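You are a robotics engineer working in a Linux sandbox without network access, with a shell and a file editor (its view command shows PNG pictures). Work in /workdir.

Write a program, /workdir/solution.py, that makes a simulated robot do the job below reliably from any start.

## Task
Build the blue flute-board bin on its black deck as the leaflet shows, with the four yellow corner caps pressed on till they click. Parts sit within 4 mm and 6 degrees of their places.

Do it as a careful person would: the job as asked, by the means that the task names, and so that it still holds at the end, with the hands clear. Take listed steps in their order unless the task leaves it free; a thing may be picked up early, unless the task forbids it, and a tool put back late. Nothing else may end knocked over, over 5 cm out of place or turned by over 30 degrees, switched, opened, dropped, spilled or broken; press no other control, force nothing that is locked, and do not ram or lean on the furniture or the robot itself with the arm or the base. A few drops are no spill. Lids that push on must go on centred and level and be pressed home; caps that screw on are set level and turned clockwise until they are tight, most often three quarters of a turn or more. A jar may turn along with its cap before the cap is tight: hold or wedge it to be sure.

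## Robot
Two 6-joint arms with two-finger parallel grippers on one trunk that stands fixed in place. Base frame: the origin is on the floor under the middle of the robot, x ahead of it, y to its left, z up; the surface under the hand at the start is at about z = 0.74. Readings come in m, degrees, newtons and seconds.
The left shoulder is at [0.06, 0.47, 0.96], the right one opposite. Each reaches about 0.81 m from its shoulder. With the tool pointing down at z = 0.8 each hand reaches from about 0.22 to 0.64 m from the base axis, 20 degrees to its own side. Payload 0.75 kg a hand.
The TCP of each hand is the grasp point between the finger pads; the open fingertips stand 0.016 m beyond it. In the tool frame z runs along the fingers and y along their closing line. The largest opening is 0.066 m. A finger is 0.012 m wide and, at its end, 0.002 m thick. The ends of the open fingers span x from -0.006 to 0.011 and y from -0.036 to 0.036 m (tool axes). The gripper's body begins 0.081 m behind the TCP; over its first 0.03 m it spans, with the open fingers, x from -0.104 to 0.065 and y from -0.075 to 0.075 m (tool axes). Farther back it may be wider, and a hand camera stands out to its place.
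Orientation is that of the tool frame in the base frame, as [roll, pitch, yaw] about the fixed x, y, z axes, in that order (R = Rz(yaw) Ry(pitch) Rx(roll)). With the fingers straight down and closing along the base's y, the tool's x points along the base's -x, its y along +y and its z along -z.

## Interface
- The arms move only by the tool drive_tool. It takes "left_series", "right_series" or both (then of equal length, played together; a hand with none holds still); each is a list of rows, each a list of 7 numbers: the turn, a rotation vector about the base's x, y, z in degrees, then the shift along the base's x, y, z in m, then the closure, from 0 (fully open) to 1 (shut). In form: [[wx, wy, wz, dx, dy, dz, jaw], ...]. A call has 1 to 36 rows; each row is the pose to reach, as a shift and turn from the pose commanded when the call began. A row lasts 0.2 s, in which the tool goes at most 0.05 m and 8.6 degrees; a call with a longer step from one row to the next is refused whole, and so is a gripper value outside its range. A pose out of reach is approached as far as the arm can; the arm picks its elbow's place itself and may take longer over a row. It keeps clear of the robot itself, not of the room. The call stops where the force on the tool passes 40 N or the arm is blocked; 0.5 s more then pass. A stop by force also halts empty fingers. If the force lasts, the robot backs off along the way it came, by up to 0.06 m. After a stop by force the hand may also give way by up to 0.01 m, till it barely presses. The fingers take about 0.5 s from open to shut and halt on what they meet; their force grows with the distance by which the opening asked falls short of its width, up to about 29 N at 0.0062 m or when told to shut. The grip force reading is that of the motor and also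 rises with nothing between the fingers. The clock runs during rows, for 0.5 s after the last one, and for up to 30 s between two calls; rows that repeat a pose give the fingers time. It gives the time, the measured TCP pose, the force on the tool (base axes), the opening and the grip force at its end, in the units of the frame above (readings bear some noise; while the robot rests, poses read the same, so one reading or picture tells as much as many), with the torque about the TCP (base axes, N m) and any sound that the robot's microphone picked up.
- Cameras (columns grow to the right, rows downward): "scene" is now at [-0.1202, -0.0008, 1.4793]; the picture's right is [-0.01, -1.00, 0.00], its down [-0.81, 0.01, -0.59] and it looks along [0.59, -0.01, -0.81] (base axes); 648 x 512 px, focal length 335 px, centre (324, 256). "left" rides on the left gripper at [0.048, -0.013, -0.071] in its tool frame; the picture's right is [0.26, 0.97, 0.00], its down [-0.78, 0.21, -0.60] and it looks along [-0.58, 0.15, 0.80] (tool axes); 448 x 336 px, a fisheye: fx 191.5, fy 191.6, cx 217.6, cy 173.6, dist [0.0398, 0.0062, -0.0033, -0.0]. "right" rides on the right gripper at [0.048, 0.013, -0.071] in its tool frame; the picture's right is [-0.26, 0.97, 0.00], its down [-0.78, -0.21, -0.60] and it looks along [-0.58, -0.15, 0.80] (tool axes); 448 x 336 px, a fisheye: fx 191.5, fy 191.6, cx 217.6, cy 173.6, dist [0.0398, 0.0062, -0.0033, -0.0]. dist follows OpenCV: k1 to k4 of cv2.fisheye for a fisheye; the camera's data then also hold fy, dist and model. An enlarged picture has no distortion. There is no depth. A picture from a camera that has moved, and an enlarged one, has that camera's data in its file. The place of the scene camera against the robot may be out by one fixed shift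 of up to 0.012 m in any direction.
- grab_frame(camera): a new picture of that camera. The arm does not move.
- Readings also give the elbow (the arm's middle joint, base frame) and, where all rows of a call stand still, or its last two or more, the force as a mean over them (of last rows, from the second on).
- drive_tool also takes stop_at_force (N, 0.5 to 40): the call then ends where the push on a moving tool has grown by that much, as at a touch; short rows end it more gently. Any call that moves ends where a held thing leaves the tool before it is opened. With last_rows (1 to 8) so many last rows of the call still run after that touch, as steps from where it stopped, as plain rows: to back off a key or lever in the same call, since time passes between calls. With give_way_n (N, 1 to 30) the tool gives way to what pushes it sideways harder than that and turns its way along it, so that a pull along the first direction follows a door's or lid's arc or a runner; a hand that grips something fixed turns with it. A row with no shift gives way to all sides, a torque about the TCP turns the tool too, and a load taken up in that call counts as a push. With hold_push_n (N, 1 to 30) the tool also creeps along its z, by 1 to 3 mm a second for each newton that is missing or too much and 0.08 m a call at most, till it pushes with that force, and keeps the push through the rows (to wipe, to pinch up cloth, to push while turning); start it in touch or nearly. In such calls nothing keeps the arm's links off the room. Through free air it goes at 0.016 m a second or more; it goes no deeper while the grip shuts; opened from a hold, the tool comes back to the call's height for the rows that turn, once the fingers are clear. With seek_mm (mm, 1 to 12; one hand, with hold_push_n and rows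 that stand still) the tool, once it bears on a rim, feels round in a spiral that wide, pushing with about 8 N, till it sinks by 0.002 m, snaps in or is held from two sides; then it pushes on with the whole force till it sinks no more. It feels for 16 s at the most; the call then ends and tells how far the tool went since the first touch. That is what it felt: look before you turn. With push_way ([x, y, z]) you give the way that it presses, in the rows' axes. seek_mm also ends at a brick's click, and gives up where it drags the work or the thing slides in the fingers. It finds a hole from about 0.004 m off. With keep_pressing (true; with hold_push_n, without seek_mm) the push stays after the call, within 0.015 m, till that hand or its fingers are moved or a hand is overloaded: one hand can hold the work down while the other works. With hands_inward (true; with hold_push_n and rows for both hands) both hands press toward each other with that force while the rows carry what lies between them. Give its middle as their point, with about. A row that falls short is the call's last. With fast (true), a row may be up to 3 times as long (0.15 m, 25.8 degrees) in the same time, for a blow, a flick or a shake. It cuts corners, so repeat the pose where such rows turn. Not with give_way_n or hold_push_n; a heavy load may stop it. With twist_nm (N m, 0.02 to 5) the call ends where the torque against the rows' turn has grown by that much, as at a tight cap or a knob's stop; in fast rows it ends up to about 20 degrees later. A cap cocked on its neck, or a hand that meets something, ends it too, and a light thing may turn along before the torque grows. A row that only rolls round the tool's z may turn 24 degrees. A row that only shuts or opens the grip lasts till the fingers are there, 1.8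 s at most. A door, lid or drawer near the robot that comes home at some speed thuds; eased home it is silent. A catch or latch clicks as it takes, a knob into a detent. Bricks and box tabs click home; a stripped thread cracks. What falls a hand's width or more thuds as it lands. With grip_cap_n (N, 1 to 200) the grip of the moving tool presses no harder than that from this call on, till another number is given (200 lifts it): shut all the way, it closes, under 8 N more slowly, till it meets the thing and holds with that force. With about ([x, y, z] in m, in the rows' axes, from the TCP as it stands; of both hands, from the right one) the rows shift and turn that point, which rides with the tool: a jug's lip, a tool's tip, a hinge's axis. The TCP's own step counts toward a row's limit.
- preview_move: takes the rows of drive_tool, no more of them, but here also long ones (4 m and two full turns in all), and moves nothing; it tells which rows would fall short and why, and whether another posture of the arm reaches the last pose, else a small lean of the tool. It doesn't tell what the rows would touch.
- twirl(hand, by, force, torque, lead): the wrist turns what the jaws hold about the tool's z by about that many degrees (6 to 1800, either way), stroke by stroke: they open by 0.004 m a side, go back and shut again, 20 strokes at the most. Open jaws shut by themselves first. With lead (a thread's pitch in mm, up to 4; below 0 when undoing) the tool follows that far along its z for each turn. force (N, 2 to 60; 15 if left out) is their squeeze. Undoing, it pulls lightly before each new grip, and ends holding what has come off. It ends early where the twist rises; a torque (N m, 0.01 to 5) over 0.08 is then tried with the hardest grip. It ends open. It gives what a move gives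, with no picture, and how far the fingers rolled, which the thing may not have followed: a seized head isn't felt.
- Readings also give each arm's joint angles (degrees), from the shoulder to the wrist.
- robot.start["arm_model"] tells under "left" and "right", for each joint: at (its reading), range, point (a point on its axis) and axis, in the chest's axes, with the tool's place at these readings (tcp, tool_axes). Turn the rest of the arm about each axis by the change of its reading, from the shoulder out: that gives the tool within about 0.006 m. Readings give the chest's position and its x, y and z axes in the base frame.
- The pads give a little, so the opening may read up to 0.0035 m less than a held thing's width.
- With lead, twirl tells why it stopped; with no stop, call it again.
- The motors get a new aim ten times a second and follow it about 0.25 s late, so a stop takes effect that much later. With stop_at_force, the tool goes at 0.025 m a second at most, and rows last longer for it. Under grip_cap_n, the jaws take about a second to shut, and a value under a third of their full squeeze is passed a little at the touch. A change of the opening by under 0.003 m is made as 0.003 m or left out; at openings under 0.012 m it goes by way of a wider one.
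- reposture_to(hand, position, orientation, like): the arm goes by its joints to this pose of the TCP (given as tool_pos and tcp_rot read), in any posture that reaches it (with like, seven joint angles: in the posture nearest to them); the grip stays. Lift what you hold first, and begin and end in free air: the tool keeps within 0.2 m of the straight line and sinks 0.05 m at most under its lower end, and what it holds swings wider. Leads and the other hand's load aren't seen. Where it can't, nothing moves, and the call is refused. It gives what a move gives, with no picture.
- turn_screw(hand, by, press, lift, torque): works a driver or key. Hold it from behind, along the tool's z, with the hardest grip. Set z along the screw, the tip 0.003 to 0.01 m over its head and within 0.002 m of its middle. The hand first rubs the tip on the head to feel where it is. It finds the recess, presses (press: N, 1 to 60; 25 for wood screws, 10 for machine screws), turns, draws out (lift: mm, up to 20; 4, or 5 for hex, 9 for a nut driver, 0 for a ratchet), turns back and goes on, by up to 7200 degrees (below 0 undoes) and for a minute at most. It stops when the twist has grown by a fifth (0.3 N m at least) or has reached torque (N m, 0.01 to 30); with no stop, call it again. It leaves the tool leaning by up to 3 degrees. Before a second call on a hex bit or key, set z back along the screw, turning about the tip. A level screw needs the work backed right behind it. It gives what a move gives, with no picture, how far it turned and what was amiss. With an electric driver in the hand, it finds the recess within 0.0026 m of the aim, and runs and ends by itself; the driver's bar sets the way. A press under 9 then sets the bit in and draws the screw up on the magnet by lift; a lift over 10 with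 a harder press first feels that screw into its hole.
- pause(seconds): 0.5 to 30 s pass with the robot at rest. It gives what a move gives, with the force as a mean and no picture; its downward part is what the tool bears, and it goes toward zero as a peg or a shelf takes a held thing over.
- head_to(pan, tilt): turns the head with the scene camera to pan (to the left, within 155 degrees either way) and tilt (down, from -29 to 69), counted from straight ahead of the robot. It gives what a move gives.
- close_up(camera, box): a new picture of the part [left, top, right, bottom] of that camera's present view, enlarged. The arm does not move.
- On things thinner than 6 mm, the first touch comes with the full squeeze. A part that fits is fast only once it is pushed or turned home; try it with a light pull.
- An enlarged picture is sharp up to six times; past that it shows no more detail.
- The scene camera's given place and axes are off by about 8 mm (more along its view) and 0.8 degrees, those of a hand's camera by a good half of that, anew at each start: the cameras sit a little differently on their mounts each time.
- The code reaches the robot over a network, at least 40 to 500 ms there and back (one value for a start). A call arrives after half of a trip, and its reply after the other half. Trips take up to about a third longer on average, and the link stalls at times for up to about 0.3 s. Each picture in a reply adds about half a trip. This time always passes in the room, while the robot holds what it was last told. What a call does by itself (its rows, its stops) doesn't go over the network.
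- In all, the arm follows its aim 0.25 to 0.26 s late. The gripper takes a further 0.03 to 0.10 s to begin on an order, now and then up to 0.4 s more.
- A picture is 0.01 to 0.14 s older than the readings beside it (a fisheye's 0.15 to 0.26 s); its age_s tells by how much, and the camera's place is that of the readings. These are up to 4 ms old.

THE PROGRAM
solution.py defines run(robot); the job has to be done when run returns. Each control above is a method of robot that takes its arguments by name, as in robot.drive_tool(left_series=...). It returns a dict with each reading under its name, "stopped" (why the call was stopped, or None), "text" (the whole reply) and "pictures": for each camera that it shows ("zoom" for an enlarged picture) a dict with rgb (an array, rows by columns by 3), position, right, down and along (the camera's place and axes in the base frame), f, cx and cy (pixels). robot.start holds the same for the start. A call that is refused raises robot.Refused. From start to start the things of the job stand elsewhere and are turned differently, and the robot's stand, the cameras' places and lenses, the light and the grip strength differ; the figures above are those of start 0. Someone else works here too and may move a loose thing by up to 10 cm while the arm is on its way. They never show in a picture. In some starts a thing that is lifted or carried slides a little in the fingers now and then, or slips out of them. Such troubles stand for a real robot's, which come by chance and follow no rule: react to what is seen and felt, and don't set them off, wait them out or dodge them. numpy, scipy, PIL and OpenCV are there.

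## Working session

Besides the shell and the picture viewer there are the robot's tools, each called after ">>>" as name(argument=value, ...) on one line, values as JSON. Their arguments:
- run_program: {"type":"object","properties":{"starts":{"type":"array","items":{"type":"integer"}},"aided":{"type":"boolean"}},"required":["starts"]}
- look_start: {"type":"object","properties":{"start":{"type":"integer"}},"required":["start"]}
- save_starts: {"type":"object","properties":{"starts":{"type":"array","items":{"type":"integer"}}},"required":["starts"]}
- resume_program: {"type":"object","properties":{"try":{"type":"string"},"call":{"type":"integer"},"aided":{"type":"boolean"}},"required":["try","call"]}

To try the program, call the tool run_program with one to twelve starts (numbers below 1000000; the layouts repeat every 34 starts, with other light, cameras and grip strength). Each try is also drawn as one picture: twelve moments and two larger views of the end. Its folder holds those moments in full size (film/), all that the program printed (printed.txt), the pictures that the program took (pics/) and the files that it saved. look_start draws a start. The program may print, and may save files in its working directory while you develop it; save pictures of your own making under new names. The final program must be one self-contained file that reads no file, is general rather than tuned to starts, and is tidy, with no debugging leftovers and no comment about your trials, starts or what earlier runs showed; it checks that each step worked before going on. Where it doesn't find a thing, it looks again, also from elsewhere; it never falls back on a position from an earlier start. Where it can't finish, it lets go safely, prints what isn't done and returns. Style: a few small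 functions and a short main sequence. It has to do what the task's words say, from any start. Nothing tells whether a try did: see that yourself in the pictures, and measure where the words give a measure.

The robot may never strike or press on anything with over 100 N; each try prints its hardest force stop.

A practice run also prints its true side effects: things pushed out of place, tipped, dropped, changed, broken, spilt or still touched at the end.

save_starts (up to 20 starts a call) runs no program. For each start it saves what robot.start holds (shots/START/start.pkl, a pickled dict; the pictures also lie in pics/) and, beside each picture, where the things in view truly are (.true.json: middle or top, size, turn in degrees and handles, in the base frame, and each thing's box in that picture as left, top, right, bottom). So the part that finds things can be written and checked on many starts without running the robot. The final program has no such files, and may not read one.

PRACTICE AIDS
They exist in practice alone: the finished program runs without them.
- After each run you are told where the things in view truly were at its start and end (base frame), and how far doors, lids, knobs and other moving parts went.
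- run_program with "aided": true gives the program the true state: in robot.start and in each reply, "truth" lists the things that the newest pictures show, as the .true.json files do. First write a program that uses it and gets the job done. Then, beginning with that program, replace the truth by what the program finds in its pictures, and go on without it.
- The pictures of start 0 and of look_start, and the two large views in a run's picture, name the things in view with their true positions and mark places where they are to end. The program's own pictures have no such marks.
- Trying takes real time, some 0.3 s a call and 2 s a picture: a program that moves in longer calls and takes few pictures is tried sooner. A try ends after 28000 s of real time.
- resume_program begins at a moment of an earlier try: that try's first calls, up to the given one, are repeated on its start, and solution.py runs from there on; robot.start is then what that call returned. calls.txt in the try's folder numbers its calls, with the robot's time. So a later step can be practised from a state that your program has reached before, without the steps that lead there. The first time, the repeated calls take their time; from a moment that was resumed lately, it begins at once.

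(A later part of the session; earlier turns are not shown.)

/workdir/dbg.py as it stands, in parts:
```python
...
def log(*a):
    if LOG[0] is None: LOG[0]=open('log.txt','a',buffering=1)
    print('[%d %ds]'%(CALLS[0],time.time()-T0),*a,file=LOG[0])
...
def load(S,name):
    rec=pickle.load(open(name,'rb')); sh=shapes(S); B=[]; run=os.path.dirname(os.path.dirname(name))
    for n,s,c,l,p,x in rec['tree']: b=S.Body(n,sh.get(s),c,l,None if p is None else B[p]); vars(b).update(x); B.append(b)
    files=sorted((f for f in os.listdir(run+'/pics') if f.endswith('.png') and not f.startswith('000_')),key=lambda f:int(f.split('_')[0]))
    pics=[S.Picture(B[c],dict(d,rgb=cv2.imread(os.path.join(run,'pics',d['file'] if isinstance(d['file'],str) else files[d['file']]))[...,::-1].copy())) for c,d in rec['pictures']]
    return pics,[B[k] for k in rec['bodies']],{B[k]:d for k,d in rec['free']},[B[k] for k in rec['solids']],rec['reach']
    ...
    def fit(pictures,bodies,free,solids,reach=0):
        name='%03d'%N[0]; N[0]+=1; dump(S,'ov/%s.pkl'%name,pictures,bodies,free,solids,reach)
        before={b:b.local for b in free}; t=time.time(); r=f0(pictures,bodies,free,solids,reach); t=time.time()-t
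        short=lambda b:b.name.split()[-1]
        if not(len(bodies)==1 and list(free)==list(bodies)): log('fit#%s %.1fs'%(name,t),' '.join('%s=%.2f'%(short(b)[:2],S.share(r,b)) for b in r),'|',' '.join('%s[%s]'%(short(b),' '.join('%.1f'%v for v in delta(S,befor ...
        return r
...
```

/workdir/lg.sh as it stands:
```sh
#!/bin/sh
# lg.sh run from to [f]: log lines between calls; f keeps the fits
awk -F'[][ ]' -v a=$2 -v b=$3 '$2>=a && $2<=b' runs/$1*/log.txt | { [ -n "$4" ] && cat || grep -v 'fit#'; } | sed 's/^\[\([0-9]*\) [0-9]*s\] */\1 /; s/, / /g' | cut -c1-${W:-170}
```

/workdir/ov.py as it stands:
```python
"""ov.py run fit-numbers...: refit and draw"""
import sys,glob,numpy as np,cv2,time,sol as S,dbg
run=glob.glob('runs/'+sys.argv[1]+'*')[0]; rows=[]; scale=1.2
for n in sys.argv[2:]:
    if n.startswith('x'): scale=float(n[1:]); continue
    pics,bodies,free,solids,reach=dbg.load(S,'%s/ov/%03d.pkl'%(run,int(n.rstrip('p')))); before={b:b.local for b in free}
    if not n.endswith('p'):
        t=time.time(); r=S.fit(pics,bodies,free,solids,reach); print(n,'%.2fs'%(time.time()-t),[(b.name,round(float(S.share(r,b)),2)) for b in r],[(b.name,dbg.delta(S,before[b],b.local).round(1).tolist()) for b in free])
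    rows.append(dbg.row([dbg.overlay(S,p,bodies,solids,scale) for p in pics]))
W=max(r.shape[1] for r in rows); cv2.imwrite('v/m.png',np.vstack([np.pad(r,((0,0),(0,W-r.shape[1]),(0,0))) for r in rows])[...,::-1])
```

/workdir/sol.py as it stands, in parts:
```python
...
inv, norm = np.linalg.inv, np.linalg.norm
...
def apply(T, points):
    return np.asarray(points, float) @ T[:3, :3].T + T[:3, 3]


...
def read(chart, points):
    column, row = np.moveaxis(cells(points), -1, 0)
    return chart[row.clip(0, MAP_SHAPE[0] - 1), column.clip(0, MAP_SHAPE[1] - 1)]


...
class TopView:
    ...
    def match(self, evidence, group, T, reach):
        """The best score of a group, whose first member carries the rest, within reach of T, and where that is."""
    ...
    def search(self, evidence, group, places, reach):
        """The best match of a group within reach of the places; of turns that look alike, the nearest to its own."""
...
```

View /workdir/v/m.png

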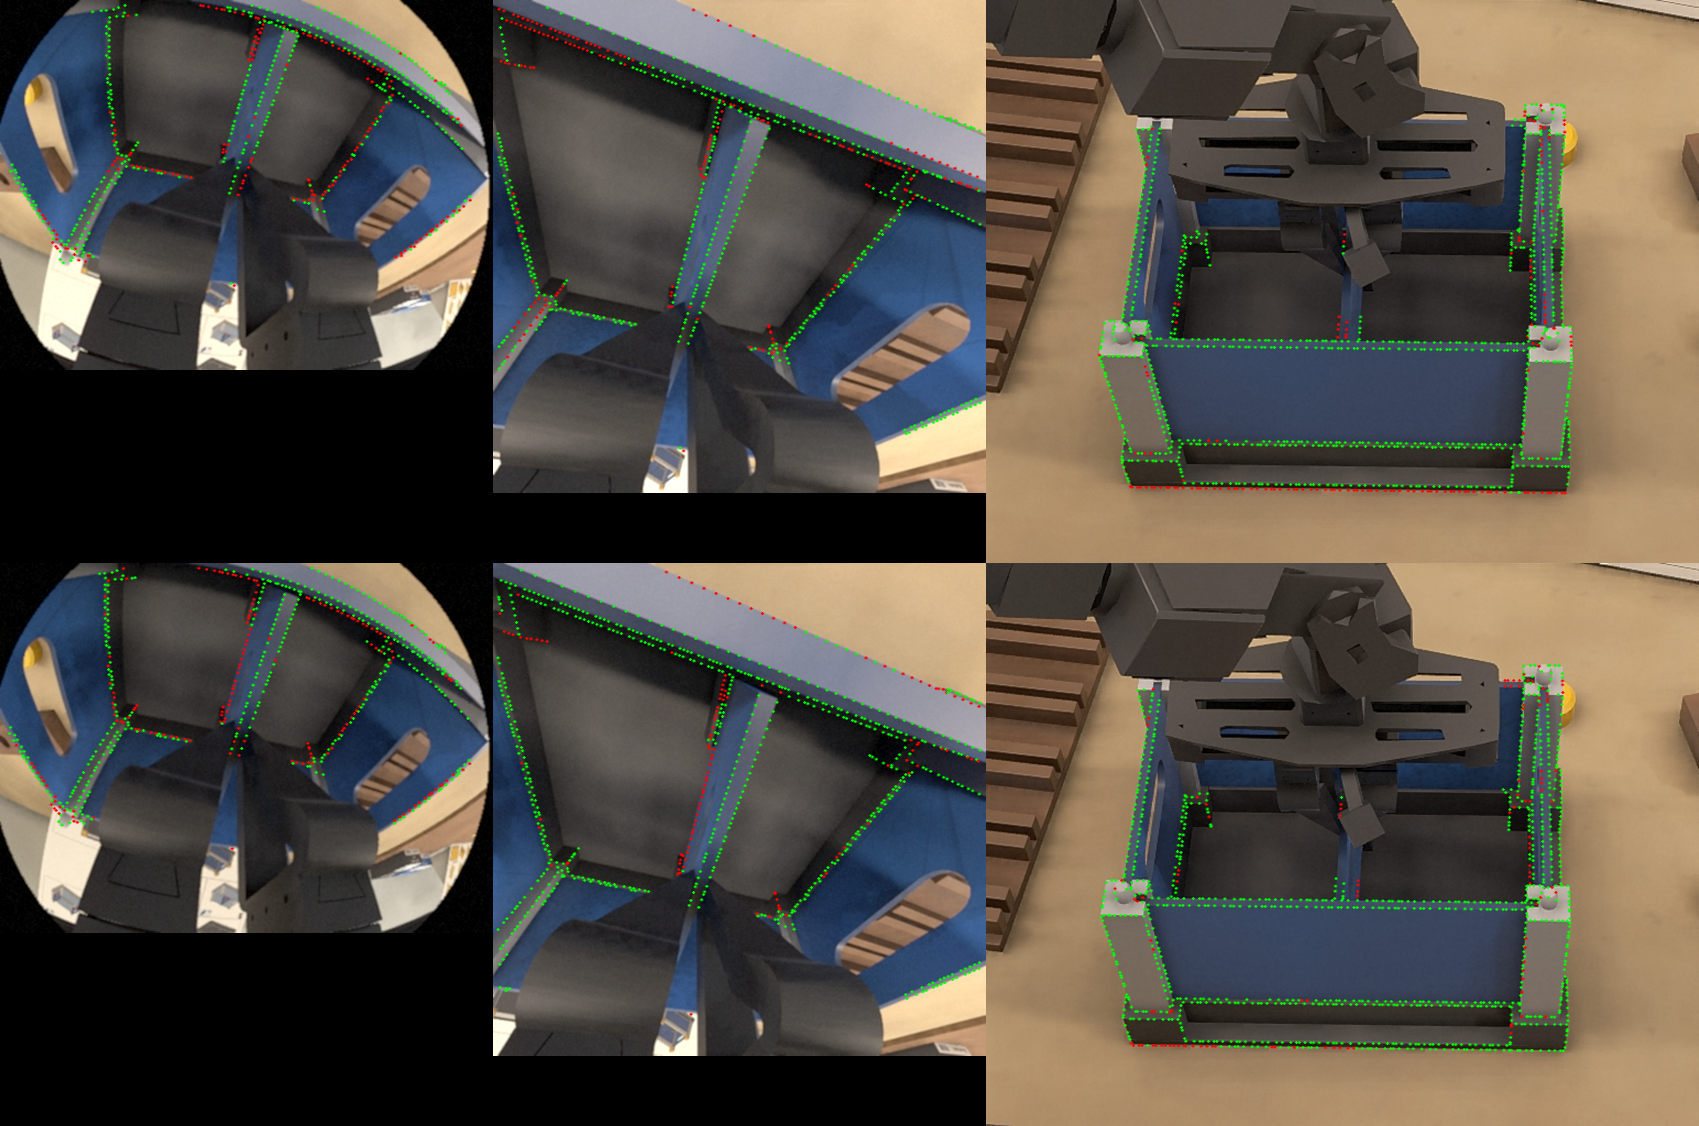

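```bash
cd /workdir; grep -H "left the tool" runs/*/log.txt | grep says | cut -c1-130; python3 ov.py 040_start36 x1.0 343p 344p; grep -n -E "^7(2[6-9]|3[0-5])[^0-9]" runs/040_start36/calls.txt | cut -c1-250
```

```text
runs/029_start6/log.txt:[703 752s]   says ['stopped in row 7 (right hand): the held thing left the tool; the commanded pose is now
runs/034_start45/log.txt:[674 678s]   says ['heard: thud', 'stopped in row 7 (right hand): the held thing left the tool; the comma
runs/034_start52/log.txt:[54 113s]   says ['stopped in row 5 (right hand): the held thing left the tool; the commanded pose is now
runs/040_start36/log.txt:[734 791s]   says ['stopped in row 1 (right hand): the held thing left the tool; the commanded pose is no
726:726 778.6 s close_up
727:727 778.7 s close_up
728:728 780.0 s drive_tool
729:729 781.2 s drive_tool
730:730 783.2 s drive_tool
731:731 783.3 s grab_frame
732:732 783.5 s close_up
733:733 783.6 s close_up
734:734 785.0 s drive_tool
735:735 786.2 s drive_tool
```

View /workdir/v/m.png

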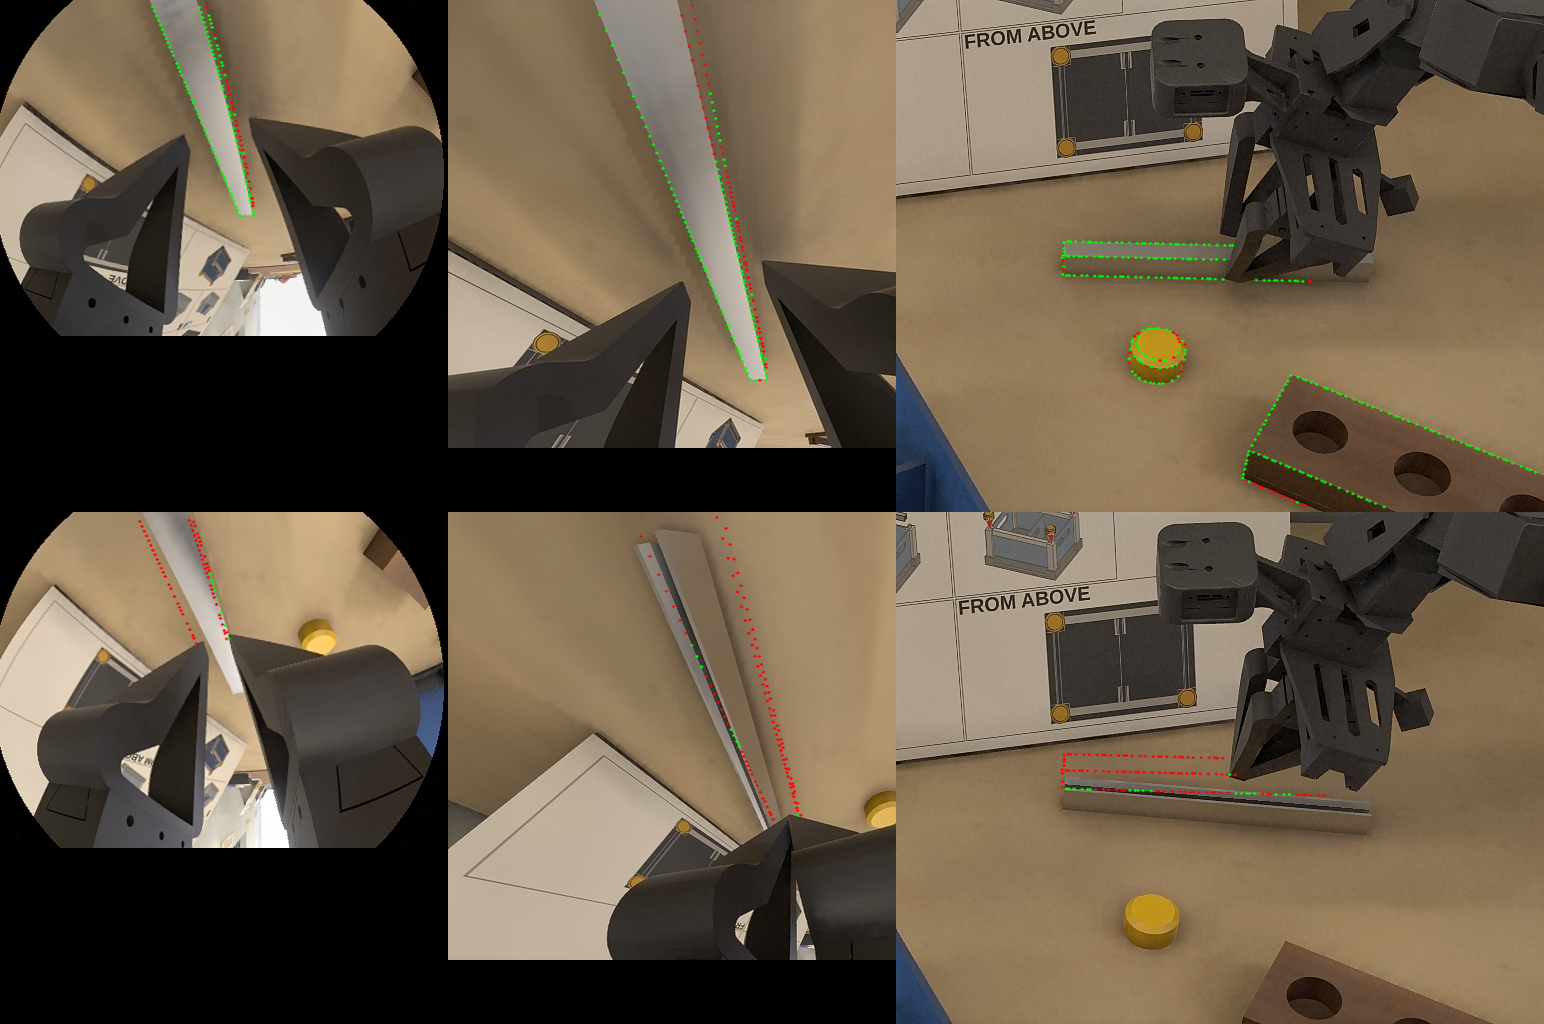

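```bash
cd /workdir; cat sl.py; python3 sl.py 0 | cut -c1-220 | tail -70
```

```text
"""sl.py runs...: jumps of the grip in the fits of each carry"""
import sys,glob,re,numpy as np
for run in sys.argv[1:]:
  for f in sorted(glob.glob(f'runs/{run}*/log.txt')):
    out=[]; n=0; phase=''; seen={}
    for l in open(f):
        m=re.match(r'\[(\d+) \d+s\] TAKE \w+ (.*?) \(.*lean (\d+)',l)
        if m: name=m[2]+m[3]; n+=1; phase='lift'
        if 'INSERT' in l: phase='carry'
        m=re.match(r'\[(\d+) .*fit#.* grip\[(.*?)\]',l)
        if m:
            g=np.array(m[2].split(),float)
            if np.hypot(g[0],g[2])>3.5 and phase: seen[m[1]]='%s %s %s %s'%(m[1],name,phase,g[[0,2,4]].tolist())
        if ' offset ' in l: phase=''
        if 'left the tool' in l: seen[l]='DROP '+l.split()[0]+name
    print(f[5:-8],n,list(seen.values()))
015_start2 0 []
015_start5 0 []
016_start17 0 []
016_start2 0 []
017_start1 8 []
017_start2 9 []
018_start0 0 []
018_start1 0 []
018_start12 0 []
018_start16 0 []
018_start17 0 []
018_start18 0 []
018_start19 0 []
018_start3 0 []
018_start5 0 []
018_start6 0 []
018_start8 0 []
018_start9 0 []
019_start1 2 []
019_start2 11 ['813 channel30 lift [0.4, -3.6, 12.3]']
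020_start2 0 []
021_start2 1 []
022_start2 1 []
023_start2 2 []
024_start2 4 []
028_start0 12 ['648 short wall30 carry [-5.0, 3.1, 0.0]']
028_start1 15 []
028_start3 3 []
028_start5 15 ['35 post45 lift [4.6, -4.7, 0.1]']
029_start0 16 []
029_start17 16 ['1549 cap30 lift [-2.3, -5.5, -0.3]']
029_start2 15 ['207 post10 carry [0.2, -5.6, 0.3]']
029_start3 15 []
029_start6 15 ['428 short wall10 carry [0.9, 5.5, -0.0]', 'DROP [703channel30', '706 channel30 lift [4.5, 7.5, 3.5]']
029_start9 7 []
030_start17 0 []
031_start12 15 ['357 post30 lift [5.2, 4.9, -2.3]']
031_start15 15 ['79 post30 lift [5.6, 7.2, -1.5]', '86 post30 carry [2.7, 4.5, -1.3]']
031_start4 16 []
031_start7 16 []
031_start8 10 ['501 short wall10 carry [1.3, 4.7, -0.5]']
031_start9 15 []
032_start6 1 []
033_start6 1 []
034_start39 15 ['506 long wall10 lift [-0.3, -3.9, -0.0]']
034_start44 15 []
034_start45 13 ['447 short wall10 carry [0.6, 3.8, -0.2]', '600 divider10 carry [0.8, 5.8, -0.1]', 'DROP [674channel10']
034_start47 5 []
034_start48 16 ['98 post30 lift [4.5, 7.3, 0.5]', '105 post30 carry [3.2, 3.0, -2.0]']
034_start50 15 []
034_start52 4 ['53 post30 lift [11.1, 12.8, -4.2]', 'DROP [54post30', '61 post30 carry [-1.6, -3.8, -1.3]', '289 post20 lift [2.2, -4.4, 0.2]', '296 post20 carry [-6.5, 5.2, -0.6]']
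034_start53 15 []
034_start6 15 ['668 channel20 lift [-1.8, -3.6, -0.2]']
034_start8 19 []
035_start52 1 ['53 post30 lift [9.0, 13.4, -2.4]']
036_start52 0 []
037_start52 0 []
038_start52 0 []
039_start12 15 []
039_start45 9 ['563 short wall30 lift [-5.6, 0.4, -0.8]', '615 short wall30 carry [-5.4, -3.4, -1.8]', '627 short wall30 carry [-9.0, -8.6, -2.7]', '639 short wall30 carry [-7.0, -6.2, -3.8]']
039_start47 8 []
039_start5 15 ['434 long wall30 lift [-1.5, -3.5, 0.3]', '769 channel20 lift [-1.9, -3.6, 0.1]']
039_start52 16 ['840 divider10 carry [1.0, -3.9, -1.6]']
039_start8 15 []
040_start35 14 []
040_start36 17 ['344 long wall10 carry [0.7, 6.2, -1.0]', '733 channel20 lift [5.0, 10.5, 1.6]', 'DROP [734channel20']
040_start37 16 ['340 long wall10 lift [1.1, 5.3, 0.0]']
040_start45 9 ['584 divider10 carry [1.1, 5.2, 0.4]', '661 divider10 carry [-1.3, 4.6, -1.4]', '810 divider10 carry [2.3, 5.0, 0.0]']
040_start47 15 []
040_start52 15 []
```

```bash
cd /workdir; W=160 ./lg.sh 029_start6 675 720; echo; W=160 ./lg.sh 034_start45 645 690; echo; W=160 ./lg.sh 034_start52 10 70; for r in 029_start6:703 034_start45:674 034_start52:54; do n=${r#*:}; awk -v n=$n '$1>=n-9 && $1<=n' runs/${r%:*}/calls.txt | tr '\n' ';'; echo; done
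```

```text
676 SURVEY
679 TAKE right channel (245,-152,-84) lean 30 head 96 tilt -12 cost 6.5
703 says ['stopped in row 7 (right hand): the held thing left the tool; the commanded pose is now the measured one']
706 TROUBLE the channel is not where it was
711 SURVEY
714 DIFFERS ['channel(255,-143,-82) e[30.0 127.0 2.0] a80 tilt90']
714 DRAG left short wall (313,51,-28) lean 10 head -28 tilt 0 cost 0.0 (359,140,-118) -> (354,158,-117) 2

647 SURVEY
650 TAKE right channel (289,-385,42) lean 10 head 42 tilt 6 cost 4.2
672 INSERT channel (0,-70,180) joints [63 61 39 4 72 -18]
674 says ['heard: thud' 'stopped in row 7 (right hand): the held thing left the tool; the commanded pose is now the measured one']
674 TROUBLE the right arm is held up
679 SURVEY
682 DIFFERS ['channel(313,-384,37) e[-0.0 -0.0 0.0] a-0 tilt180']
682 DRAG left long wall (300,86,-96) lean 10 head -96 tilt 0 cost 0.0 (370,79,-96) -> (336,50,-81) 4

10 SURVEY
14 DIFFERS ['cap(658,-166,-176) e[-180.0 2.0 -0.0] a0 tilt0']
32 TAKE right post (547,-183,-88) lean 30 head 2 tilt 0 cost 1.3
53 INSERT post (-100,-70,0) joints [55 61 43 7 51 -13]
54 says ['stopped in row 5 (right hand): the held thing left the tool; the commanded pose is now the measured one']
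61 TROUBLE the post is not where it was
65 SURVEY
69 DIFFERS ['post(495,-218,-20) e[67.0 -25.0 57.0] a22 tilt90']
69 DRAG left deck (511,94,-22) lean 10 head -112 tilt 0 cost 0.0 (511,94,-22) -> (426,68,45) 9
694 659.3 s drive_tool;695 659.3 s grab_frame;696 659.4 s close_up;697 659.5 s close_up;698 660.8 s drive_tool;699 661.8 s drive_tool;700 662.8 s drive_tool;701 663.7 s drive_tool;702 664.9 s drive_tool;703 667.2 s drive_tool;
665 663.9 s close_up;666 664.0 s close_up;667 665.2 s drive_tool;668 666.4 s drive_tool;669 668.4 s drive_tool;670 668.4 s grab_frame;671 668.5 s close_up;672 668.6 s close_up;673 671.0 s drive_tool;674 673.5 s drive_tool;
45 88.7 s grab_frame;46 89.0 s close_up;47 89.4 s close_up;48 92.7 s drive_tool;49 94.1 s drive_tool;50 96.2 s drive_tool;51 96.5 s grab_frame;52 96.8 s close_up;53 97.2 s close_up;54 100.0 s drive_tool;
```

```bash
cd /workdir; grep -H "TAKE .* channel" runs/0{29,3,4}*/log.txt | sed 's/runs.//; s/.log.txt:/ /; s/\[\([0-9]*\) [0-9]*s\] TAKE/\1/; s/ channel//; s/ cost.*//; s/ head [-0-9]*//' | awk '{r=$1; $1=""; a[r]=a[r] " |" $0} END{for(k in a) print k a[k]}' | sort; sed -n 1,60p dbg.py
```

```text
029_start0 | 723 right (504,-181,-89) lean 10 tilt 0 | 806 right (380,-359,-26) lean 10 tilt 0 | 875 left (336,59,54) lean 10 tilt 0
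029_start17 | 1164 left (318,-10,19) lean 10 tilt 0 | 1183 left (364,-46,20) lean 10 tilt 0 | 1294 right (610,-102,-82) lean 40 tilt 12
029_start2 | 666 right (629,-188,-91) lean 30 tilt 0 | 751 right (250,-348,-83) lean 10 tilt -12
029_start3 | 744 right (498,-334,-96) lean 30 tilt 0 | 797 right (563,-506,-28) lean 30 tilt 0
029_start6 | 679 right (245,-152,-84) lean 30 tilt -12 | 742 left (285,-26,-2) lean 10 tilt 0 | 809 left (255,-153,-82) lean 20 tilt -12 | 833 left (255,-153,-82) lean 20 tilt -12 | 857 left (255,-153,-82) lean 20 tilt -12
031_start12 | 805 left (381,-87,5) lean 20 tilt -12 | 906 right (398,-228,79) lean 20 tilt 0
031_start15 | 814 left (400,-2,85) lean 10 tilt 0 | 904 right (463,-158,81) lean 20 tilt 0
031_start4 | 668 left (307,-149,-31) lean 30 tilt 0 | 796 right (335,-363,-39) lean 10 tilt 0 | 816 right (371,-324,-40) lean 10 tilt 0
031_start7 | 754 right (332,-158,7) lean 20 tilt 0 | 774 right (344,-75,6) lean 20 tilt 0 | 881 right (280,-352,-86) lean 10 tilt 0
031_start8 | 665 right (494,-105,5) lean 40 tilt 0
031_start9 | 722 right (394,-201,83) lean 30 tilt 0 | 857 right (325,-319,-83) lean 30 tilt 0
032_start6 | 679 right (245,-152,-84) lean 30 tilt -26
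033_start6 | 679 right (245,-152,-84) lean 30 tilt -12
034_start39 | 752 left (352,-161,66) lean 30 tilt -18 | 847 right (494,-157,89) lean 20 tilt 0
034_start44 | 715 right (465,-339,91) lean 10 tilt 0 | 770 right (311,-233,-90) lean 10 tilt 0
034_start45 | 650 right (289,-385,42) lean 10 tilt 6 | 713 right (254,-217,56) lean 10 tilt 0 | 802 right (294,-377,36) lean 0 tilt 0 | 928 right (434,-447,-27) lean 10 tilt 0
034_start48 | 728 left (293,-122,-96) lean 20 tilt 0 | 827 right (367,-217,-79) lean 10 tilt 0 | 846 right (305,-193,-81) lean 10 tilt 0
034_start50 | 796 left (329,86,-55) lean 10 tilt 0 | 864 left (352,-190,-93) lean 40 tilt 6
034_start53 | 742 left (337,-211,-79) lean 30 tilt 0 | 811 right (490,-260,-81) lean 40 tilt 0
034_start6 | 645 left (246,-152,-83) lean 20 tilt -18 | 748 left (286,-27,-2) lean 10 tilt 0
034_start8 | 655 right (494,-105,5) lean 30 tilt 0 | 724 left (255,-233,-91) lean 40 tilt 0
039_start12 | 795 left (381,-87,5) lean 10 tilt -18 | 901 right (398,-228,79) lean 40 tilt 0
039_start5 | 660 right (526,-138,89) lean 40 tilt 0 | 744 left (384,-142,66) lean 20 tilt -18
039_start52 | 880 right (423,-326,85) lean 30 tilt 0 | 972 right (339,-245,66) lean 10 tilt 0 | 1048 left (320,50,89) lean 10 tilt 0
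039_start8 | 721 right (494,-105,5) lean 40 tilt 0 | 790 left (255,-233,-91) lean 40 tilt 0
040_start35 | 725 right (444,-431,19) lean 10 tilt 0 | 783 right (307,-316,86) lean 10 tilt 0
040_start36 | 707 right (635,-176,-91) lean 20 tilt 6 | 741 right (653,-181,84) lean 30 tilt -6 | 848 right (638,-513,32) lean 10 tilt 0 | 877 right (256,-337,-82) lean 10 tilt -12 | 960 right (659,-500,33) lean 30 tilt 0 | 1074 right (656,-501,34) lean 30 tilt 0 | 1098 right (656,-501,34) lean 40 tilt 0 | 1122 right (656,-501,33) lean 40 tilt 0
040_start37 | 709 right (562,-477,-28) lean 20 tilt 0 | 772 right (495,-306,85) lean 30 tilt 0
040_start47 | 673 left (305,-16,-1) lean 10 tilt 0 | 777 right (453,-246,30) lean 10 tilt 0
040_start52 | 728 right (423,-326,85) lean 30 tilt 0 | 836 right (339,-245,66) lean 10 tilt 0
"""development helpers: logging, overlays, recording of fits, truth"""
import os,sys,time,pickle,io,numpy as np,cv2
np.set_printoptions(linewidth=200,suppress=True,precision=2)
LOG=[None]; N=[0]; P=[0]; CALLS=[0]; T0=time.time()
def log(*a):
    if LOG[0] is None: LOG[0]=open('log.txt','a',buffering=1)
    print('[%d %ds]'%(CALLS[0],time.time()-T0),*a,file=LOG[0])
def overlay(S,pic,bodies,solids,scale=1.5):
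    im=cv2.resize(pic.rgb,None,fx=scale,fy=scale,interpolation=cv2.INTER_CUBIC); im=(255*(im/255.)**0.75).astype(np.uint8)
    e=S.Edges(pic,bodies,solids,False)
    if len(e.owner):
        f,s=e.contrasts(0); ok=((abs(f)<.8)&(s>.15)).any(1)
        for p,o in zip(e.pixels,ok): cv2.circle(im,tuple(((p+.5)*scale*16-8).astype(int)),13,(0,255,0) if o else (255,0,0),-1,cv2.LINE_AA,4)
    return im
def row(ims):
    H=max(i.shape[0] for i in ims); return np.hstack([np.pad(i,((0,H-i.shape[0]),(0,0),(0,0))) for i in ims])
def shapes(S):
    out={}
    for k,v in vars(S).items():
        if isinstance(v,S.Shape): out[k]=v
        elif isinstance(v,S.Kind): out[k+'.shape']=v.shape
    out['F0'],out['F1']=S.FINGERS
    return out
def dump(S,name,pictures,bodies,free,solids,reach):
    names={id(v):k for k,v in shapes(S).items()}; order=[]
    def ix(b):
        if b is None: return None
        if not any(b is o for o in order): ix(b.parent); order.append(b)
        return [b is o for o in order].index(True)
    rec=dict(pictures=[(ix(p.camera),p.info) for p in pictures],bodies=[ix(b) for b in bodies],free=[(ix(b),d) for b,d in free.items()],solids=[ix(b) for b in solids],reach=reach)
    rec['tree']=[(b.name,names.get(id(b.shape)),b.colour,b.local,ix(b.parent),{k:v for k,v in vars(b).items() if k in ('gains',)}) for b in order]
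    pickle.dump(rec,open(name,'wb'))
def load(S,name):
    rec=pickle.load(open(name,'rb')); sh=shapes(S); B=[]; run=os.path.dirname(os.path.dirname(name))
    for n,s,c,l,p,x in rec['tree']: b=S.Body(n,sh.get(s),c,l,None if p is None else B[p]); vars(b).update(x); B.append(b)
    files=sorted((f for f in os.listdir(run+'/pics') if f.endswith('.png') and not f.startswith('000_')),key=lambda f:int(f.split('_')[0]))
    pics=[S.Picture(B[c],dict(d,rgb=cv2.imread(os.path.join(run,'pics',d['file'] if isinstance(d['file'],str) else files[d['file']]))[...,::-1].copy())) for c,d in rec['pictures']]
    return pics,[B[k] for k in rec['bodies']],{B[k]:d for k,d in rec['free']},[B[k] for k in rec['solids']],rec['reach']
def delta(S,A,B): D=S.inv(A)@B; return np.r_[D[:3,3],S.turn_between(np.eye(4),D)]
def hook(S,robot):
    f0=S.fit; p0=S.Picture.__init__; os.makedirs('ov',exist_ok=True)
    for k,d in robot.start.get('pictures',{}).items(): d['file']='000_%s.png'%k
    def init(self,camera,data): p0(self,camera,data); self.info={k:v for k,v in data.items() if k!='rgb'}
    S.Picture.__init__=init
    def fit(pictures,bodies,free,solids,reach=0):
        name='%03d'%N[0]; N[0]+=1; dump(S,'ov/%s.pkl'%name,pictures,bodies,free,solids,reach)
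        before={b:b.local for b in free}; t=time.time(); r=f0(pictures,bodies,free,solids,reach); t=time.time()-t
        short=lambda b:b.name.split()[-1]
        if not(len(bodies)==1 and list(free)==list(bodies)): log('fit#%s %.1fs'%(name,t),' '.join('%s=%.2f'%(short(b)[:2],S.share(r,b)) for b in r),'|',' '.join('%s[%s]'%(short(b),' '.join('%.1f'%v for v in delta(S,before[b],b.local))) for b in free if abs(delta(S,before[b],b.local)).max()>0.7))
        return r
    S.fit=fit
    class R:
        start=robot.start; Refused=robot.Refused; truth=None
        def __getattr__(s,k):
            def call(**a):
                CALLS[0]+=1; o=getattr(robot,k)(**a)
                for c,d in (o.get('pictures') or {}).items(): d['file']=P[0]; P[0]+=1
                if o.get('truth'): R.truth=o['truth']
                if k in ('drive_tool','reposture_to'):
                    known=('stops so far','t:','left_','right_','left joints','right joints','chest','head')
```

```bash
cd /workdir; sed -n 60,140p dbg.py; cat t5.py | head -20; cat > t18.py <<'E'
"""fingertip places on held channels/caps at the first look after the lift"""
import sys,glob,re,numpy as np,sol as S,dbg
for f in sorted(glob.glob('runs/0[34]*/log.txt')+glob.glob('runs/029*/log.txt')):
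    L=open(f).read().split('\n'); out=[]
    for i,l in enumerate(L):
        m=re.match(r'\[(\d+) \d+s\] TAKE \w+ (channel) .*lean (\d+) .*tilt (-?\d+)',l)
        if not m: continue
        for k in L[i+1:i+30]:
            mm=re.search(r'fit#(\d+) \S+ ch=([\d.]+) \|',k)
            if mm:
                try: pics,bodies,free,solids,reach=dbg.load(S,f[:-7]+'ov/%s.pkl'%mm[1])
                except Exception as e: break
                p=bodies[0]; hand=p.parent.parent; tips=lambda:S.apply(S.inv(p.T)@hand.T,[[-2.4,0,16.2],[7.4,0,16.2]])[:,2].round(1).tolist()
                a=tips(); S.fit(pics,bodies,free,solids,reach); out.append('l%s t%s %s>%s %s'%(m[3],m[4],a,tips(),mm[2])); break
    if out: print(f[5:-8],' | '.join(out))
E
python3 t18.py | sed 's/, /,/g'
```

```text
                    known=('stops so far','t:','left_','right_','left joints','right joints','chest','head')
                    extra=[l[:150] for l in o['text'].split('\n') if not l.startswith(known)]
                    if extra: log('  says',extra)
                return o
            return call
    return R()
def named(S):
    out=shapes(S); out.update({k:v for k,v in vars(S).items() if isinstance(v,S.Kind)}); return out
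def keep(S,rig):
    names={id(v):k for k,v in named(S).items()}; names[id(rig.robot)]='robot'
    class Pk(pickle.Pickler):
        def persistent_id(s,o): return names.get(id(o))
    for c in (rig.scene,rig.left.camera,rig.right.camera): c.first.masks={}
    Pk(open('state_%d.pkl'%CALLS[0],'wb')).dump(rig); log('SURVEY')
def resume(S,robot,run,call):
    import glob
    robot=hook(S,robot); CALLS[0]=call; names=named(S); names['robot']=robot
    class Un(pickle.Unpickler):
        def persistent_load(s,k): return names[k]
    rig=Un(open(glob.glob('/workdir/runs/%s*/state_%d.pkl'%(run,call))[0],'rb')).load()
    if not hasattr(rig,'platform'): rig.platform=S.Body('platform',S.PLATFORM,'black')
    for a in rig.arms: a.learnt=np.zeros((2,6)) if a.learnt.ndim==1 else a.learnt; a.solids=sorted(a.solids,key=lambda b:b.name!='link')
    rig.failed=getattr(rig,'failed',[])
    return robot,rig
"""replays the recorded surveys"""
import os
os.environ['OMP_NUM_THREADS']=os.environ['OPENBLAS_NUM_THREADS']='1'
import dbg,sol as S,numpy as np,cv2,pickle,time,glob,json,sys,trace_run as TR
from sol import *
ALL=[0,1,3,5,6,8,9,12,16,17,18,19]
S.Rig.clicked=False; S.Rig.failed=[]; S.Rig.platform=Body('platform',PLATFORM,'black')
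def state(run,call='*'):
    names=dbg.named(S); names['robot']=None
    class Un(pickle.Unpickler):
        def persistent_load(s,k): return names[k]
    return Un(open(glob.glob(f'runs/{run}/state_{call}.pkl')[0],'rb')).load()
def replay(s,hands=True):
    rig=state(f'018_start{s}'); rec=pickle.load(open(f'runs/018_start{s}/survey.pkl','rb'))
    class R: truth=json.load(open(f'shots/{s}/pics/000_scene.true.json'))['things']
    rig.platform=Body('platform',PLATFORM,'black'); rig.robot=R; cams={'scene':rig.scene,'left':rig.left.camera,'right':rig.right.camera}; shown=[]
    def picture(camera,*a):
        name,data,reply=rec.pop(0); assert name==camera.name; shown.append(Picture(cams[name],data)); return shown[-1]
    rig.picture=picture; parked=rec[0][2]; survey(rig); first=[k.name for k in missing(rig)]
    while rec and hands and missing(rig):
029_start0 l10 t0 [3.9,2.2]>[3.9,2.2] 0.89 | l10 t0 [3.9,2.2]>[4.2,2.4] 0.94 | l10 t0 [4.7,2.9]>[5.1,3.5] 0.95
029_start17 l10 t0 [1.9,0.3]>[1.8,0.2] 0.93 | l10 t0 [1.9,0.3]>[1.8,0.2] 0.93 | l40 t12 [10.9,4.6]>[9.4,3.2] 0.84
029_start2 l30 t0 [12.7,7.8]>[12.6,7.6] 0.91 | l10 t-12 [7.0,5.4]>[6.0,4.4] 0.90
029_start3 l30 t0 [8.8,3.9]>[8.4,3.5] 0.87 | l30 t0 [8.7,3.8]>[8.5,3.6] 0.79
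029_start6 l30 t-12 [9.9,5.0]>[17.3,12.2] 0.26 | l10 t0 [3.8,2.1]>[3.5,1.8] 0.89
031_start12 l20 t-12 [8.3,5.0]>[7.0,3.6] 0.89 | l20 t0 [5.4,2.1]>[5.5,2.3] 0.89
031_start15 l10 t0 [6.0,4.3]>[5.8,4.1] 0.96 | l20 t0 [6.0,2.6]>[5.8,2.6] 0.90
031_start4 l30 t0 [6.6,1.7]>[6.3,1.4] 0.83 | l10 t0 [4.1,2.5]>[3.6,2.0] 0.82 | l10 t0 [4.1,2.5]>[3.6,2.0] 0.82
031_start7 l20 t0 [5.7,2.3]>[6.0,2.7] 0.92 | l20 t0 [5.7,2.3]>[6.0,2.7] 0.92 | l10 t0 [3.9,2.2]>[3.4,1.7] 0.92
031_start8 l40 t0 [8.9,2.6]>[9.5,3.2] 0.67
031_start9 l30 t0 [7.3,2.4]>[7.0,2.1] 0.90 | l30 t0 [7.4,2.4]>[7.2,2.4] 0.84
033_start6 l30 t-12 [10.3,5.5]>[8.8,4.0] 0.78
034_start39 l30 t-18 [15.1,10.2]>[11.9,7.0] 0.94 | l20 t0 [7.9,4.5]>[7.2,3.9] 0.91
034_start44 l10 t0 [4.4,2.7]>[3.8,2.1] 0.89 | l10 t0 [4.7,3.0]>[4.6,2.9] 0.90
034_start45 l10 t6 [5.3,3.6]>[4.7,3.1] 0.94 | l10 t0 [3.7,2.0]>[3.7,2.0] 0.97 | l0 t0 [12.6,12.6]>[11.8,12.0] 0.89 | l10 t0 [3.6,1.9]>[4.2,2.4] 0.91
034_start48 l20 t0 [4.9,1.5]>[4.7,1.4] 0.83 | l10 t0 [3.8,2.1]>[3.8,2.1] 0.88 | l10 t0 [3.8,2.1]>[3.8,2.1] 0.88
034_start50 l10 t0 [5.0,3.3]>[5.3,3.6] 0.86 | l40 t6 [11.0,4.7]>[9.6,3.3] 0.88
034_start53 l30 t0 [6.3,1.4]>[6.2,1.4] 0.92 | l40 t0 [8.7,2.4]>[8.7,2.4] 0.89
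034_start6 l20 t-18 [11.9,8.6]>[7.9,4.6] 0.92 | l10 t0 [4.5,2.8]>[4.0,2.4] 0.90
034_start8 l30 t0 [8.2,3.3]>[7.9,3.0] 0.91 | l40 t0 [10.6,4.2]>[10.6,4.3] 0.92
039_start12 l10 t-18 [8.2,6.5]>[6.4,4.6] 0.89 | l40 t0 [10.3,3.9]>[10.0,3.7] 0.89
039_start5 l40 t0 [10.7,4.4]>[10.5,4.2] 0.89 | l20 t-18 [12.5,9.2]>[8.5,5.2] 0.93
039_start52 l30 t0 [7.1,2.2]>[7.8,2.9] 0.87 | l10 t0 [4.1,2.4]>[4.5,2.8] 0.90 | l10 t0 [4.2,2.5]>[4.3,2.6] 0.94
039_start8 l40 t0 [8.4,2.1]>[8.8,2.5] 0.85 | l40 t0 [10.3,4.0]>[10.0,3.7] 0.94
040_start35 l10 t0 [3.8,2.1]>[4.0,2.4] 0.93 | l10 t0 [4.3,2.6]>[3.9,2.2] 0.84Traceback (most recent call last):
  File "/workdir/t18.py", line 13, in <module>
    p=bodies[0]; hand=p.parent.parent; tips=lambda:S.apply(S.inv(p.T)@hand.T,[[-2.4,0,16.2],[7.4,0,16.2]])[:,2].round(1).tolist()
                      ^^^^^^^^^^^^^^^
AttributeError: 'NoneType' object has no attribute 'parent'
```

```bash
cd /workdir; W=200 ./lg.sh 040_start35 0 45 f | cut -c1-200 | head -24; cat t17.py; W=220 ./lg.sh 040_start36 835 870 f | cut -c1-220; awk '$1>=848 && $1<=869' runs/040_start36/calls.txt | tr '\n' ';'
```

```text
3 fit#000 0.2s fi=0.66 fi=0.63 | left[6.6 1.8 -5.2 -0.0 0.1 0.2]
6 fit#001 0.1s fi=0.81 fi=0.62 | right[3.2 -4.2 3.0 0.0 0.3 0.1]
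10 SURVEY
13 fit#002 2.9s ra=0.72 di=0.81 wa=0.80 wa=0.80 wa=0.89 wa=0.91 de=0.88 st=0.96 po=0.40 po=0.47 po=0.51 po=0.56 | scene[-2.6 6.8 8.2 0.6 0.2 -0.1] rack[2.7 -1.4 0.0 0.0 0.0 -0.3] deck[1.4 0.0 -0.0 -0.
13 fit#003 1.8s ra=0.72 di=0.81 wa=0.80 wa=0.80 wa=0.88 wa=0.90 de=0.88 st=0.96 po=0.40 po=0.47 po=0.52 po=0.56 | 
13 fit#004 2.2s ra=0.79 di=0.81 wa=0.80 wa=0.80 wa=0.89 wa=0.90 de=0.88 st=0.96 po=0.38 po=0.47 po=0.52 po=0.57 ca=0.68 ca=0.75 ca=0.65 ch=0.79 ch=0.92 | cap[-0.0 -0.9 -0.0 0.0 0.0 -0.0]
14 fit#005 0.1s po=0.63 po=0.44 po=0.45 po=0.55 | 
14 fit#006 0.2s po=0.53 po=0.57 po=0.45 po=0.61 | 
14 fit#007 0.2s po=0.78 po=0.78 po=0.56 po=0.84 | 
14 fit#008 0.2s po=0.89 po=0.68 po=0.71 po=0.87 | post[-1.0 0.4 -0.0 0.2 0.5 0.2] post[-1.0 0.1 -0.0 0.0 0.4 -0.2] post[-1.1 -0.3 -0.0 -0.1 0.5 -0.5] post[-0.9 0.0 -0.0 0.0 0.3 -0.0]
14 DIFFERS ['cap(209,-139,-96) e[104.0 -25.0 -0.0] a-0 tilt0']
18 fit#009 0.2s ra=0.62 di=0.42 wa=0.52 wa=0.35 wa=0.39 wa=0.59 de=0.61 st=0.76 po=0.49 po=0.74 po=0.71 po=0.73 ca=0.37 ca=0.42 ca=0.29 ch=0.00 ch=0.74 | hand[-5.3 -7.2 -1.8 -2.1 -0.7 5.2]
18 fit#010 0.2s ra=0.63 di=0.42 wa=0.52 wa=0.35 wa=0.39 wa=0.58 de=0.61 st=0.77 po=0.51 po=0.74 po=0.71 po=0.75 ca=0.35 ca=0.37 ca=0.29 ch=0.00 ch=0.74 | 
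18 fit#011 0.2s ra=0.62 di=0.42 wa=0.52 wa=0.35 wa=0.39 wa=0.59 de=0.61 st=0.76 po=0.49 po=0.74 po=0.71 po=0.73 ca=0.37 ca=0.42 ca=0.29 ch=0.00 ch=0.74 | hand[-5.3 -7.2 -1.8 -2.1 -0.7 5.2]
18 fit#012 0.4s ra=0.63 di=0.42 wa=0.52 wa=0.35 wa=0.39 wa=0.58 de=0.61 st=0.77 po=0.51 po=0.74 po=0.71 po=0.75 ca=0.35 ca=0.37 ca=0.29 ch=0.00 ch=0.74 | 
24 fit#013 0.2s ra=0.58 di=0.44 wa=0.08 wa=0.00 wa=0.60 wa=0.44 de=0.87 st=0.72 po=0.28 po=0.33 po=0.32 po=0.48 ca=0.00 ca=0.35 ca=0.37 ch=0.25 ch=0.57 | hand[5.6 -0.4 -3.5 -2.0 -1.6 2.1]
24 fit#014 0.2s ra=0.58 di=0.44 wa=0.08 wa=0.08 wa=0.60 wa=0.44 de=0.88 st=0.72 po=0.31 po=0.33 po=0.32 po=0.48 ca=0.00 ca=0.35 ca=0.44 ch=0.25 ch=0.57 | 
24 fit#015 0.2s ra=0.58 di=0.44 wa=0.08 wa=0.00 wa=0.60 wa=0.44 de=0.87 st=0.72 po=0.28 po=0.33 po=0.32 po=0.48 ca=0.00 ca=0.35 ca=0.37 ch=0.25 ch=0.57 | hand[5.6 -0.4 -3.5 -2.0 -1.6 2.1]
24 fit#016 0.2s ra=0.58 di=0.44 wa=0.08 wa=0.08 wa=0.60 wa=0.44 de=0.88 st=0.72 po=0.31 po=0.33 po=0.32 po=0.48 ca=0.00 ca=0.35 ca=0.44 ch=0.25 ch=0.57 | 
30 fit#017 0.2s ra=0.00 di=0.00 wa=0.00 wa=0.00 wa=0.00 wa=0.00 de=0.61 st=0.81 po=0.21 po=0.64 po=0.61 po=0.69 ca=0.44 ca=0.54 ca=0.08 ch=0.67 ch=0.17 | hand[-1.7 4.1 1.0 0.1 -0.2 -0.2]
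30 fit#018 0.2s ra=0.00 di=0.00 wa=0.00 wa=0.00 wa=0.00 wa=0.00 de=0.62 st=0.81 po=0.21 po=0.64 po=0.61 po=0.69 ca=0.44 ca=0.54 ca=0.08 ch=0.67 ch=0.17 | 
30 fit#019 0.2s ra=0.00 di=0.00 wa=0.00 wa=0.00 wa=0.00 wa=0.00 de=0.61 st=0.81 po=0.17 po=0.64 po=0.61 po=0.67 ca=0.44 ca=0.56 ca=0.08 ch=0.68 ch=0.17 | hand[-10.6 0.8 -0.8 -2.0 0.6 5.1]
30 fit#020 0.2s ra=0.00 di=0.00 wa=0.00 wa=0.00 wa=0.00 wa=0.00 de=0.61 st=0.81 po=0.21 po=0.67 po=0.64 po=0.69 ca=0.44 ca=0.54 ca=0.08 ch=0.67 ch=0.17 | 
36 fit#021 0.2s ra=0.57 di=0.00 wa=0.00 wa=0.00 wa=0.31 wa=0.73 de=0.89 st=0.00 po=0.00 po=0.00 po=0.00 po=0.00 ca=0.00 ca=0.00 ca=0.09 ch=0.00 ch=0.00 | hand[2.5 2.8 1.6 0.0 -0.4 -0.1]
import cv2,numpy as np,json,pickle,sys
def top(s,z=740):
    st=pickle.load(open(f'shots/{s}/start.pkl','rb')); p=st['pictures']['scene']
    X,Y=np.meshgrid(np.arange(1000,0,-2.5),np.arange(900,-1000,-2.5),indexing='ij')
    P=np.stack([X,Y,0*X+z],-1)-1000*np.array(p['position'])
    u=P@p['right']/(P@p['along'])*p['f']+p['cx']; v=P@p['down']/(P@p['along'])*p['f']+p['cy']
    im=cv2.remap(p['rgb'][...,::-1],u.astype(np.float32),v.astype(np.float32),cv2.INTER_CUBIC)
    im=(255*(im/255.)**.7).astype(np.uint8)
    for x in range(0,1001,100): cv2.line(im,(0,int((1000-x)/2.5)),(760,int((1000-x)/2.5)),(0,255,0) if x==500 else (90,90,90),1)
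    for y in range(-1000,901,100): cv2.line(im,(int((900-y)/2.5),0),(int((900-y)/2.5),400),(0,255,0) if y%500==0 else (90,90,90),1)
    cv2.putText(im,str(s),(5,20),0,.7,(0,255,0),2)
    return im
ims=[top(int(s)) for s in sys.argv[1:]]
cv2.imwrite('v/m.png',np.vstack([np.hstack(ims[k:k+2]) for k in range(0,len(ims),2)]))
835 fit#427 1.1s ra=0.99 di=0.86 wa=0.78 wa=0.80 wa=0.84 wa=0.75 de=0.83 st=0.96 po=0.84 po=0.81 po=0.79 po=0.90 ca=0.48 ca=0.66 ca=0.66 ca=0.44 ch=0.92 | 
835 DIFFERS ['channel(233,-420,-165) e[1.0 10.0 3.0] a4 tilt144']
835 LAY channel (640,-520,30)
838 fit#428 0.2s ra=0.00 di=0.00 wa=0.00 wa=0.00 wa=0.00 wa=0.00 de=0.00 st=0.00 po=0.00 po=0.00 po=0.00 po=0.00 ca=0.00 ca=0.00 ca=0.00 ca=0.00 ch=0.00 | 
838 fit#429 0.1s ra=0.00 di=0.00 wa=0.00 wa=0.00 wa=0.00 wa=0.00 de=0.00 st=0.00 po=0.00 po=0.00 po=0.00 po=0.00 ca=0.00 ca=0.00 ca=0.00 ca=0.00 ch=0.00 | 
838 fit#430 0.1s ra=0.00 di=0.00 wa=0.00 wa=0.00 wa=0.00 wa=0.00 de=0.00 st=0.00 po=0.00 po=0.00 po=0.00 po=0.00 ca=0.00 ca=0.00 ca=0.00 ca=0.00 ch=0.00 | 
838 fit#431 0.1s ra=0.00 di=0.00 wa=0.00 wa=0.00 wa=0.00 wa=0.00 de=0.00 st=0.00 po=0.00 po=0.00 po=0.00 po=0.00 ca=0.00 ca=0.00 ca=0.00 ca=0.00 ch=0.00 | 
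845 SURVEY
848 fit#432 1.1s ra=0.99 di=0.86 wa=0.78 wa=0.78 wa=0.86 wa=0.76 de=0.83 st=0.96 po=0.84 po=0.81 po=0.82 po=0.88 ca=0.52 ca=0.62 ca=0.67 ca=0.47 ch=0.93 ch=0.48 | channel[1.7 6.6 -0.0 -0.0 0.0 2.4]
848 DIFFERS ['channel(643,-512,-148) e[-21.0 -13.0 -0.0] a0 tilt176']
848 TAKE right channel (638,-513,32) lean 10 head 32 tilt 0 cost 0.0
852 fit#433 0.2s ra=0.00 di=0.00 wa=0.00 wa=0.00 wa=0.00 wa=0.00 de=0.00 st=0.00 po=0.00 po=0.00 po=0.00 po=0.00 ca=0.00 ca=0.00 ca=0.00 ca=0.00 ch=0.00 ch=0.81 | hand[0.3 -4.3 6.5 0.4 0.1 -2.1]
852 fit#434 0.2s ra=0.00 di=0.00 wa=0.00 wa=0.00 wa=0.00 wa=0.00 de=0.00 st=0.00 po=0.00 po=0.00 po=0.00 po=0.00 ca=0.00 ca=0.00 ca=0.00 ca=0.00 ch=0.00 ch=0.82 | hand[-1.5 0.1 2.3 0.1 0.1 -0.0]
852 fit#435 0.2s ra=0.00 di=0.00 wa=0.00 wa=0.00 wa=0.00 wa=0.00 de=0.00 st=0.00 po=0.00 po=0.00 po=0.00 po=0.00 ca=0.00 ca=0.00 ca=0.00 ca=0.00 ch=0.00 ch=0.81 | hand[0.3 -4.3 6.5 0.4 0.1 -2.1]
852 fit#436 0.3s ra=0.00 di=0.00 wa=0.00 wa=0.00 wa=0.00 wa=0.00 de=0.00 st=0.00 po=0.00 po=0.00 po=0.00 po=0.00 ca=0.00 ca=0.00 ca=0.00 ca=0.00 ch=0.00 ch=0.82 | hand[-1.5 0.1 2.3 0.1 0.1 -0.0]
855 fit#437 0.2s ch=0.63 | hand[-0.8 -2.5 -4.6 0.6 0.5 -0.2] channel[-0.2 -2.9 -0.0 0.0 -0.0 0.2]
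862 fit#452 0.2s ch=0.41 | hand[-0.0 -2.7 -0.4 0.1 0.0 -0.1] channel[0.1 1.1 0.0 0.0 -0.0 -1.0]
862 fit#453 0.1s ch=0.66 | hand[-0.2 3.3 -4.6 -5.6 1.1 -0.0] channel[-0.8 -0.1 -0.0 -0.0 -0.0 -0.0]
867 fit#468 0.1s ch=0.52 | hand[-0.5 2.1 -1.6 0.2 0.0 -0.4] channel[-0.3 -2.9 -0.0 0.0 0.0 -0.0]
867 fit#469 0.1s ch=0.69 | hand[-3.2 8.9 -13.5 0.8 0.1 -0.6] channel[-3.0 -0.1 -0.1 0.0 0.0 0.0]
868 says ['stopped in row 3 (right hand): the force on the tool passed its limit at 40 N (the readings are from after the stop); the commanded pose is now the me']
868 TROUBLE the right arm has stopped: stopped in row 3 (right hand): the force on the tool passed its limit at 40 N (the readings are from after the stop); the commanded pose is now the measured one
848 913.0 s close_up;849 916.5 s drive_tool;850 921.4 s drive_tool;851 922.4 s drive_tool;852 922.5 s grab_frame;853 923.3 s grab_frame;854 923.4 s close_up;855 923.6 s close_up;856 927.1 s drive_tool;857 928.1 s drive_tool;858 929.1 s drive_tool;859 930.2 s drive_tool;860 930.3 s grab_frame;861 930.5 s close_up;862 930.7 s close_up;863 933.9 s drive_tool;864 935.0 s drive_tool;865 935.1 s grab_frame;866 935.2 s close_up;867 935.4 s close_up;868 936.9 s drive_tool;869 937.9 s drive_tool;
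```

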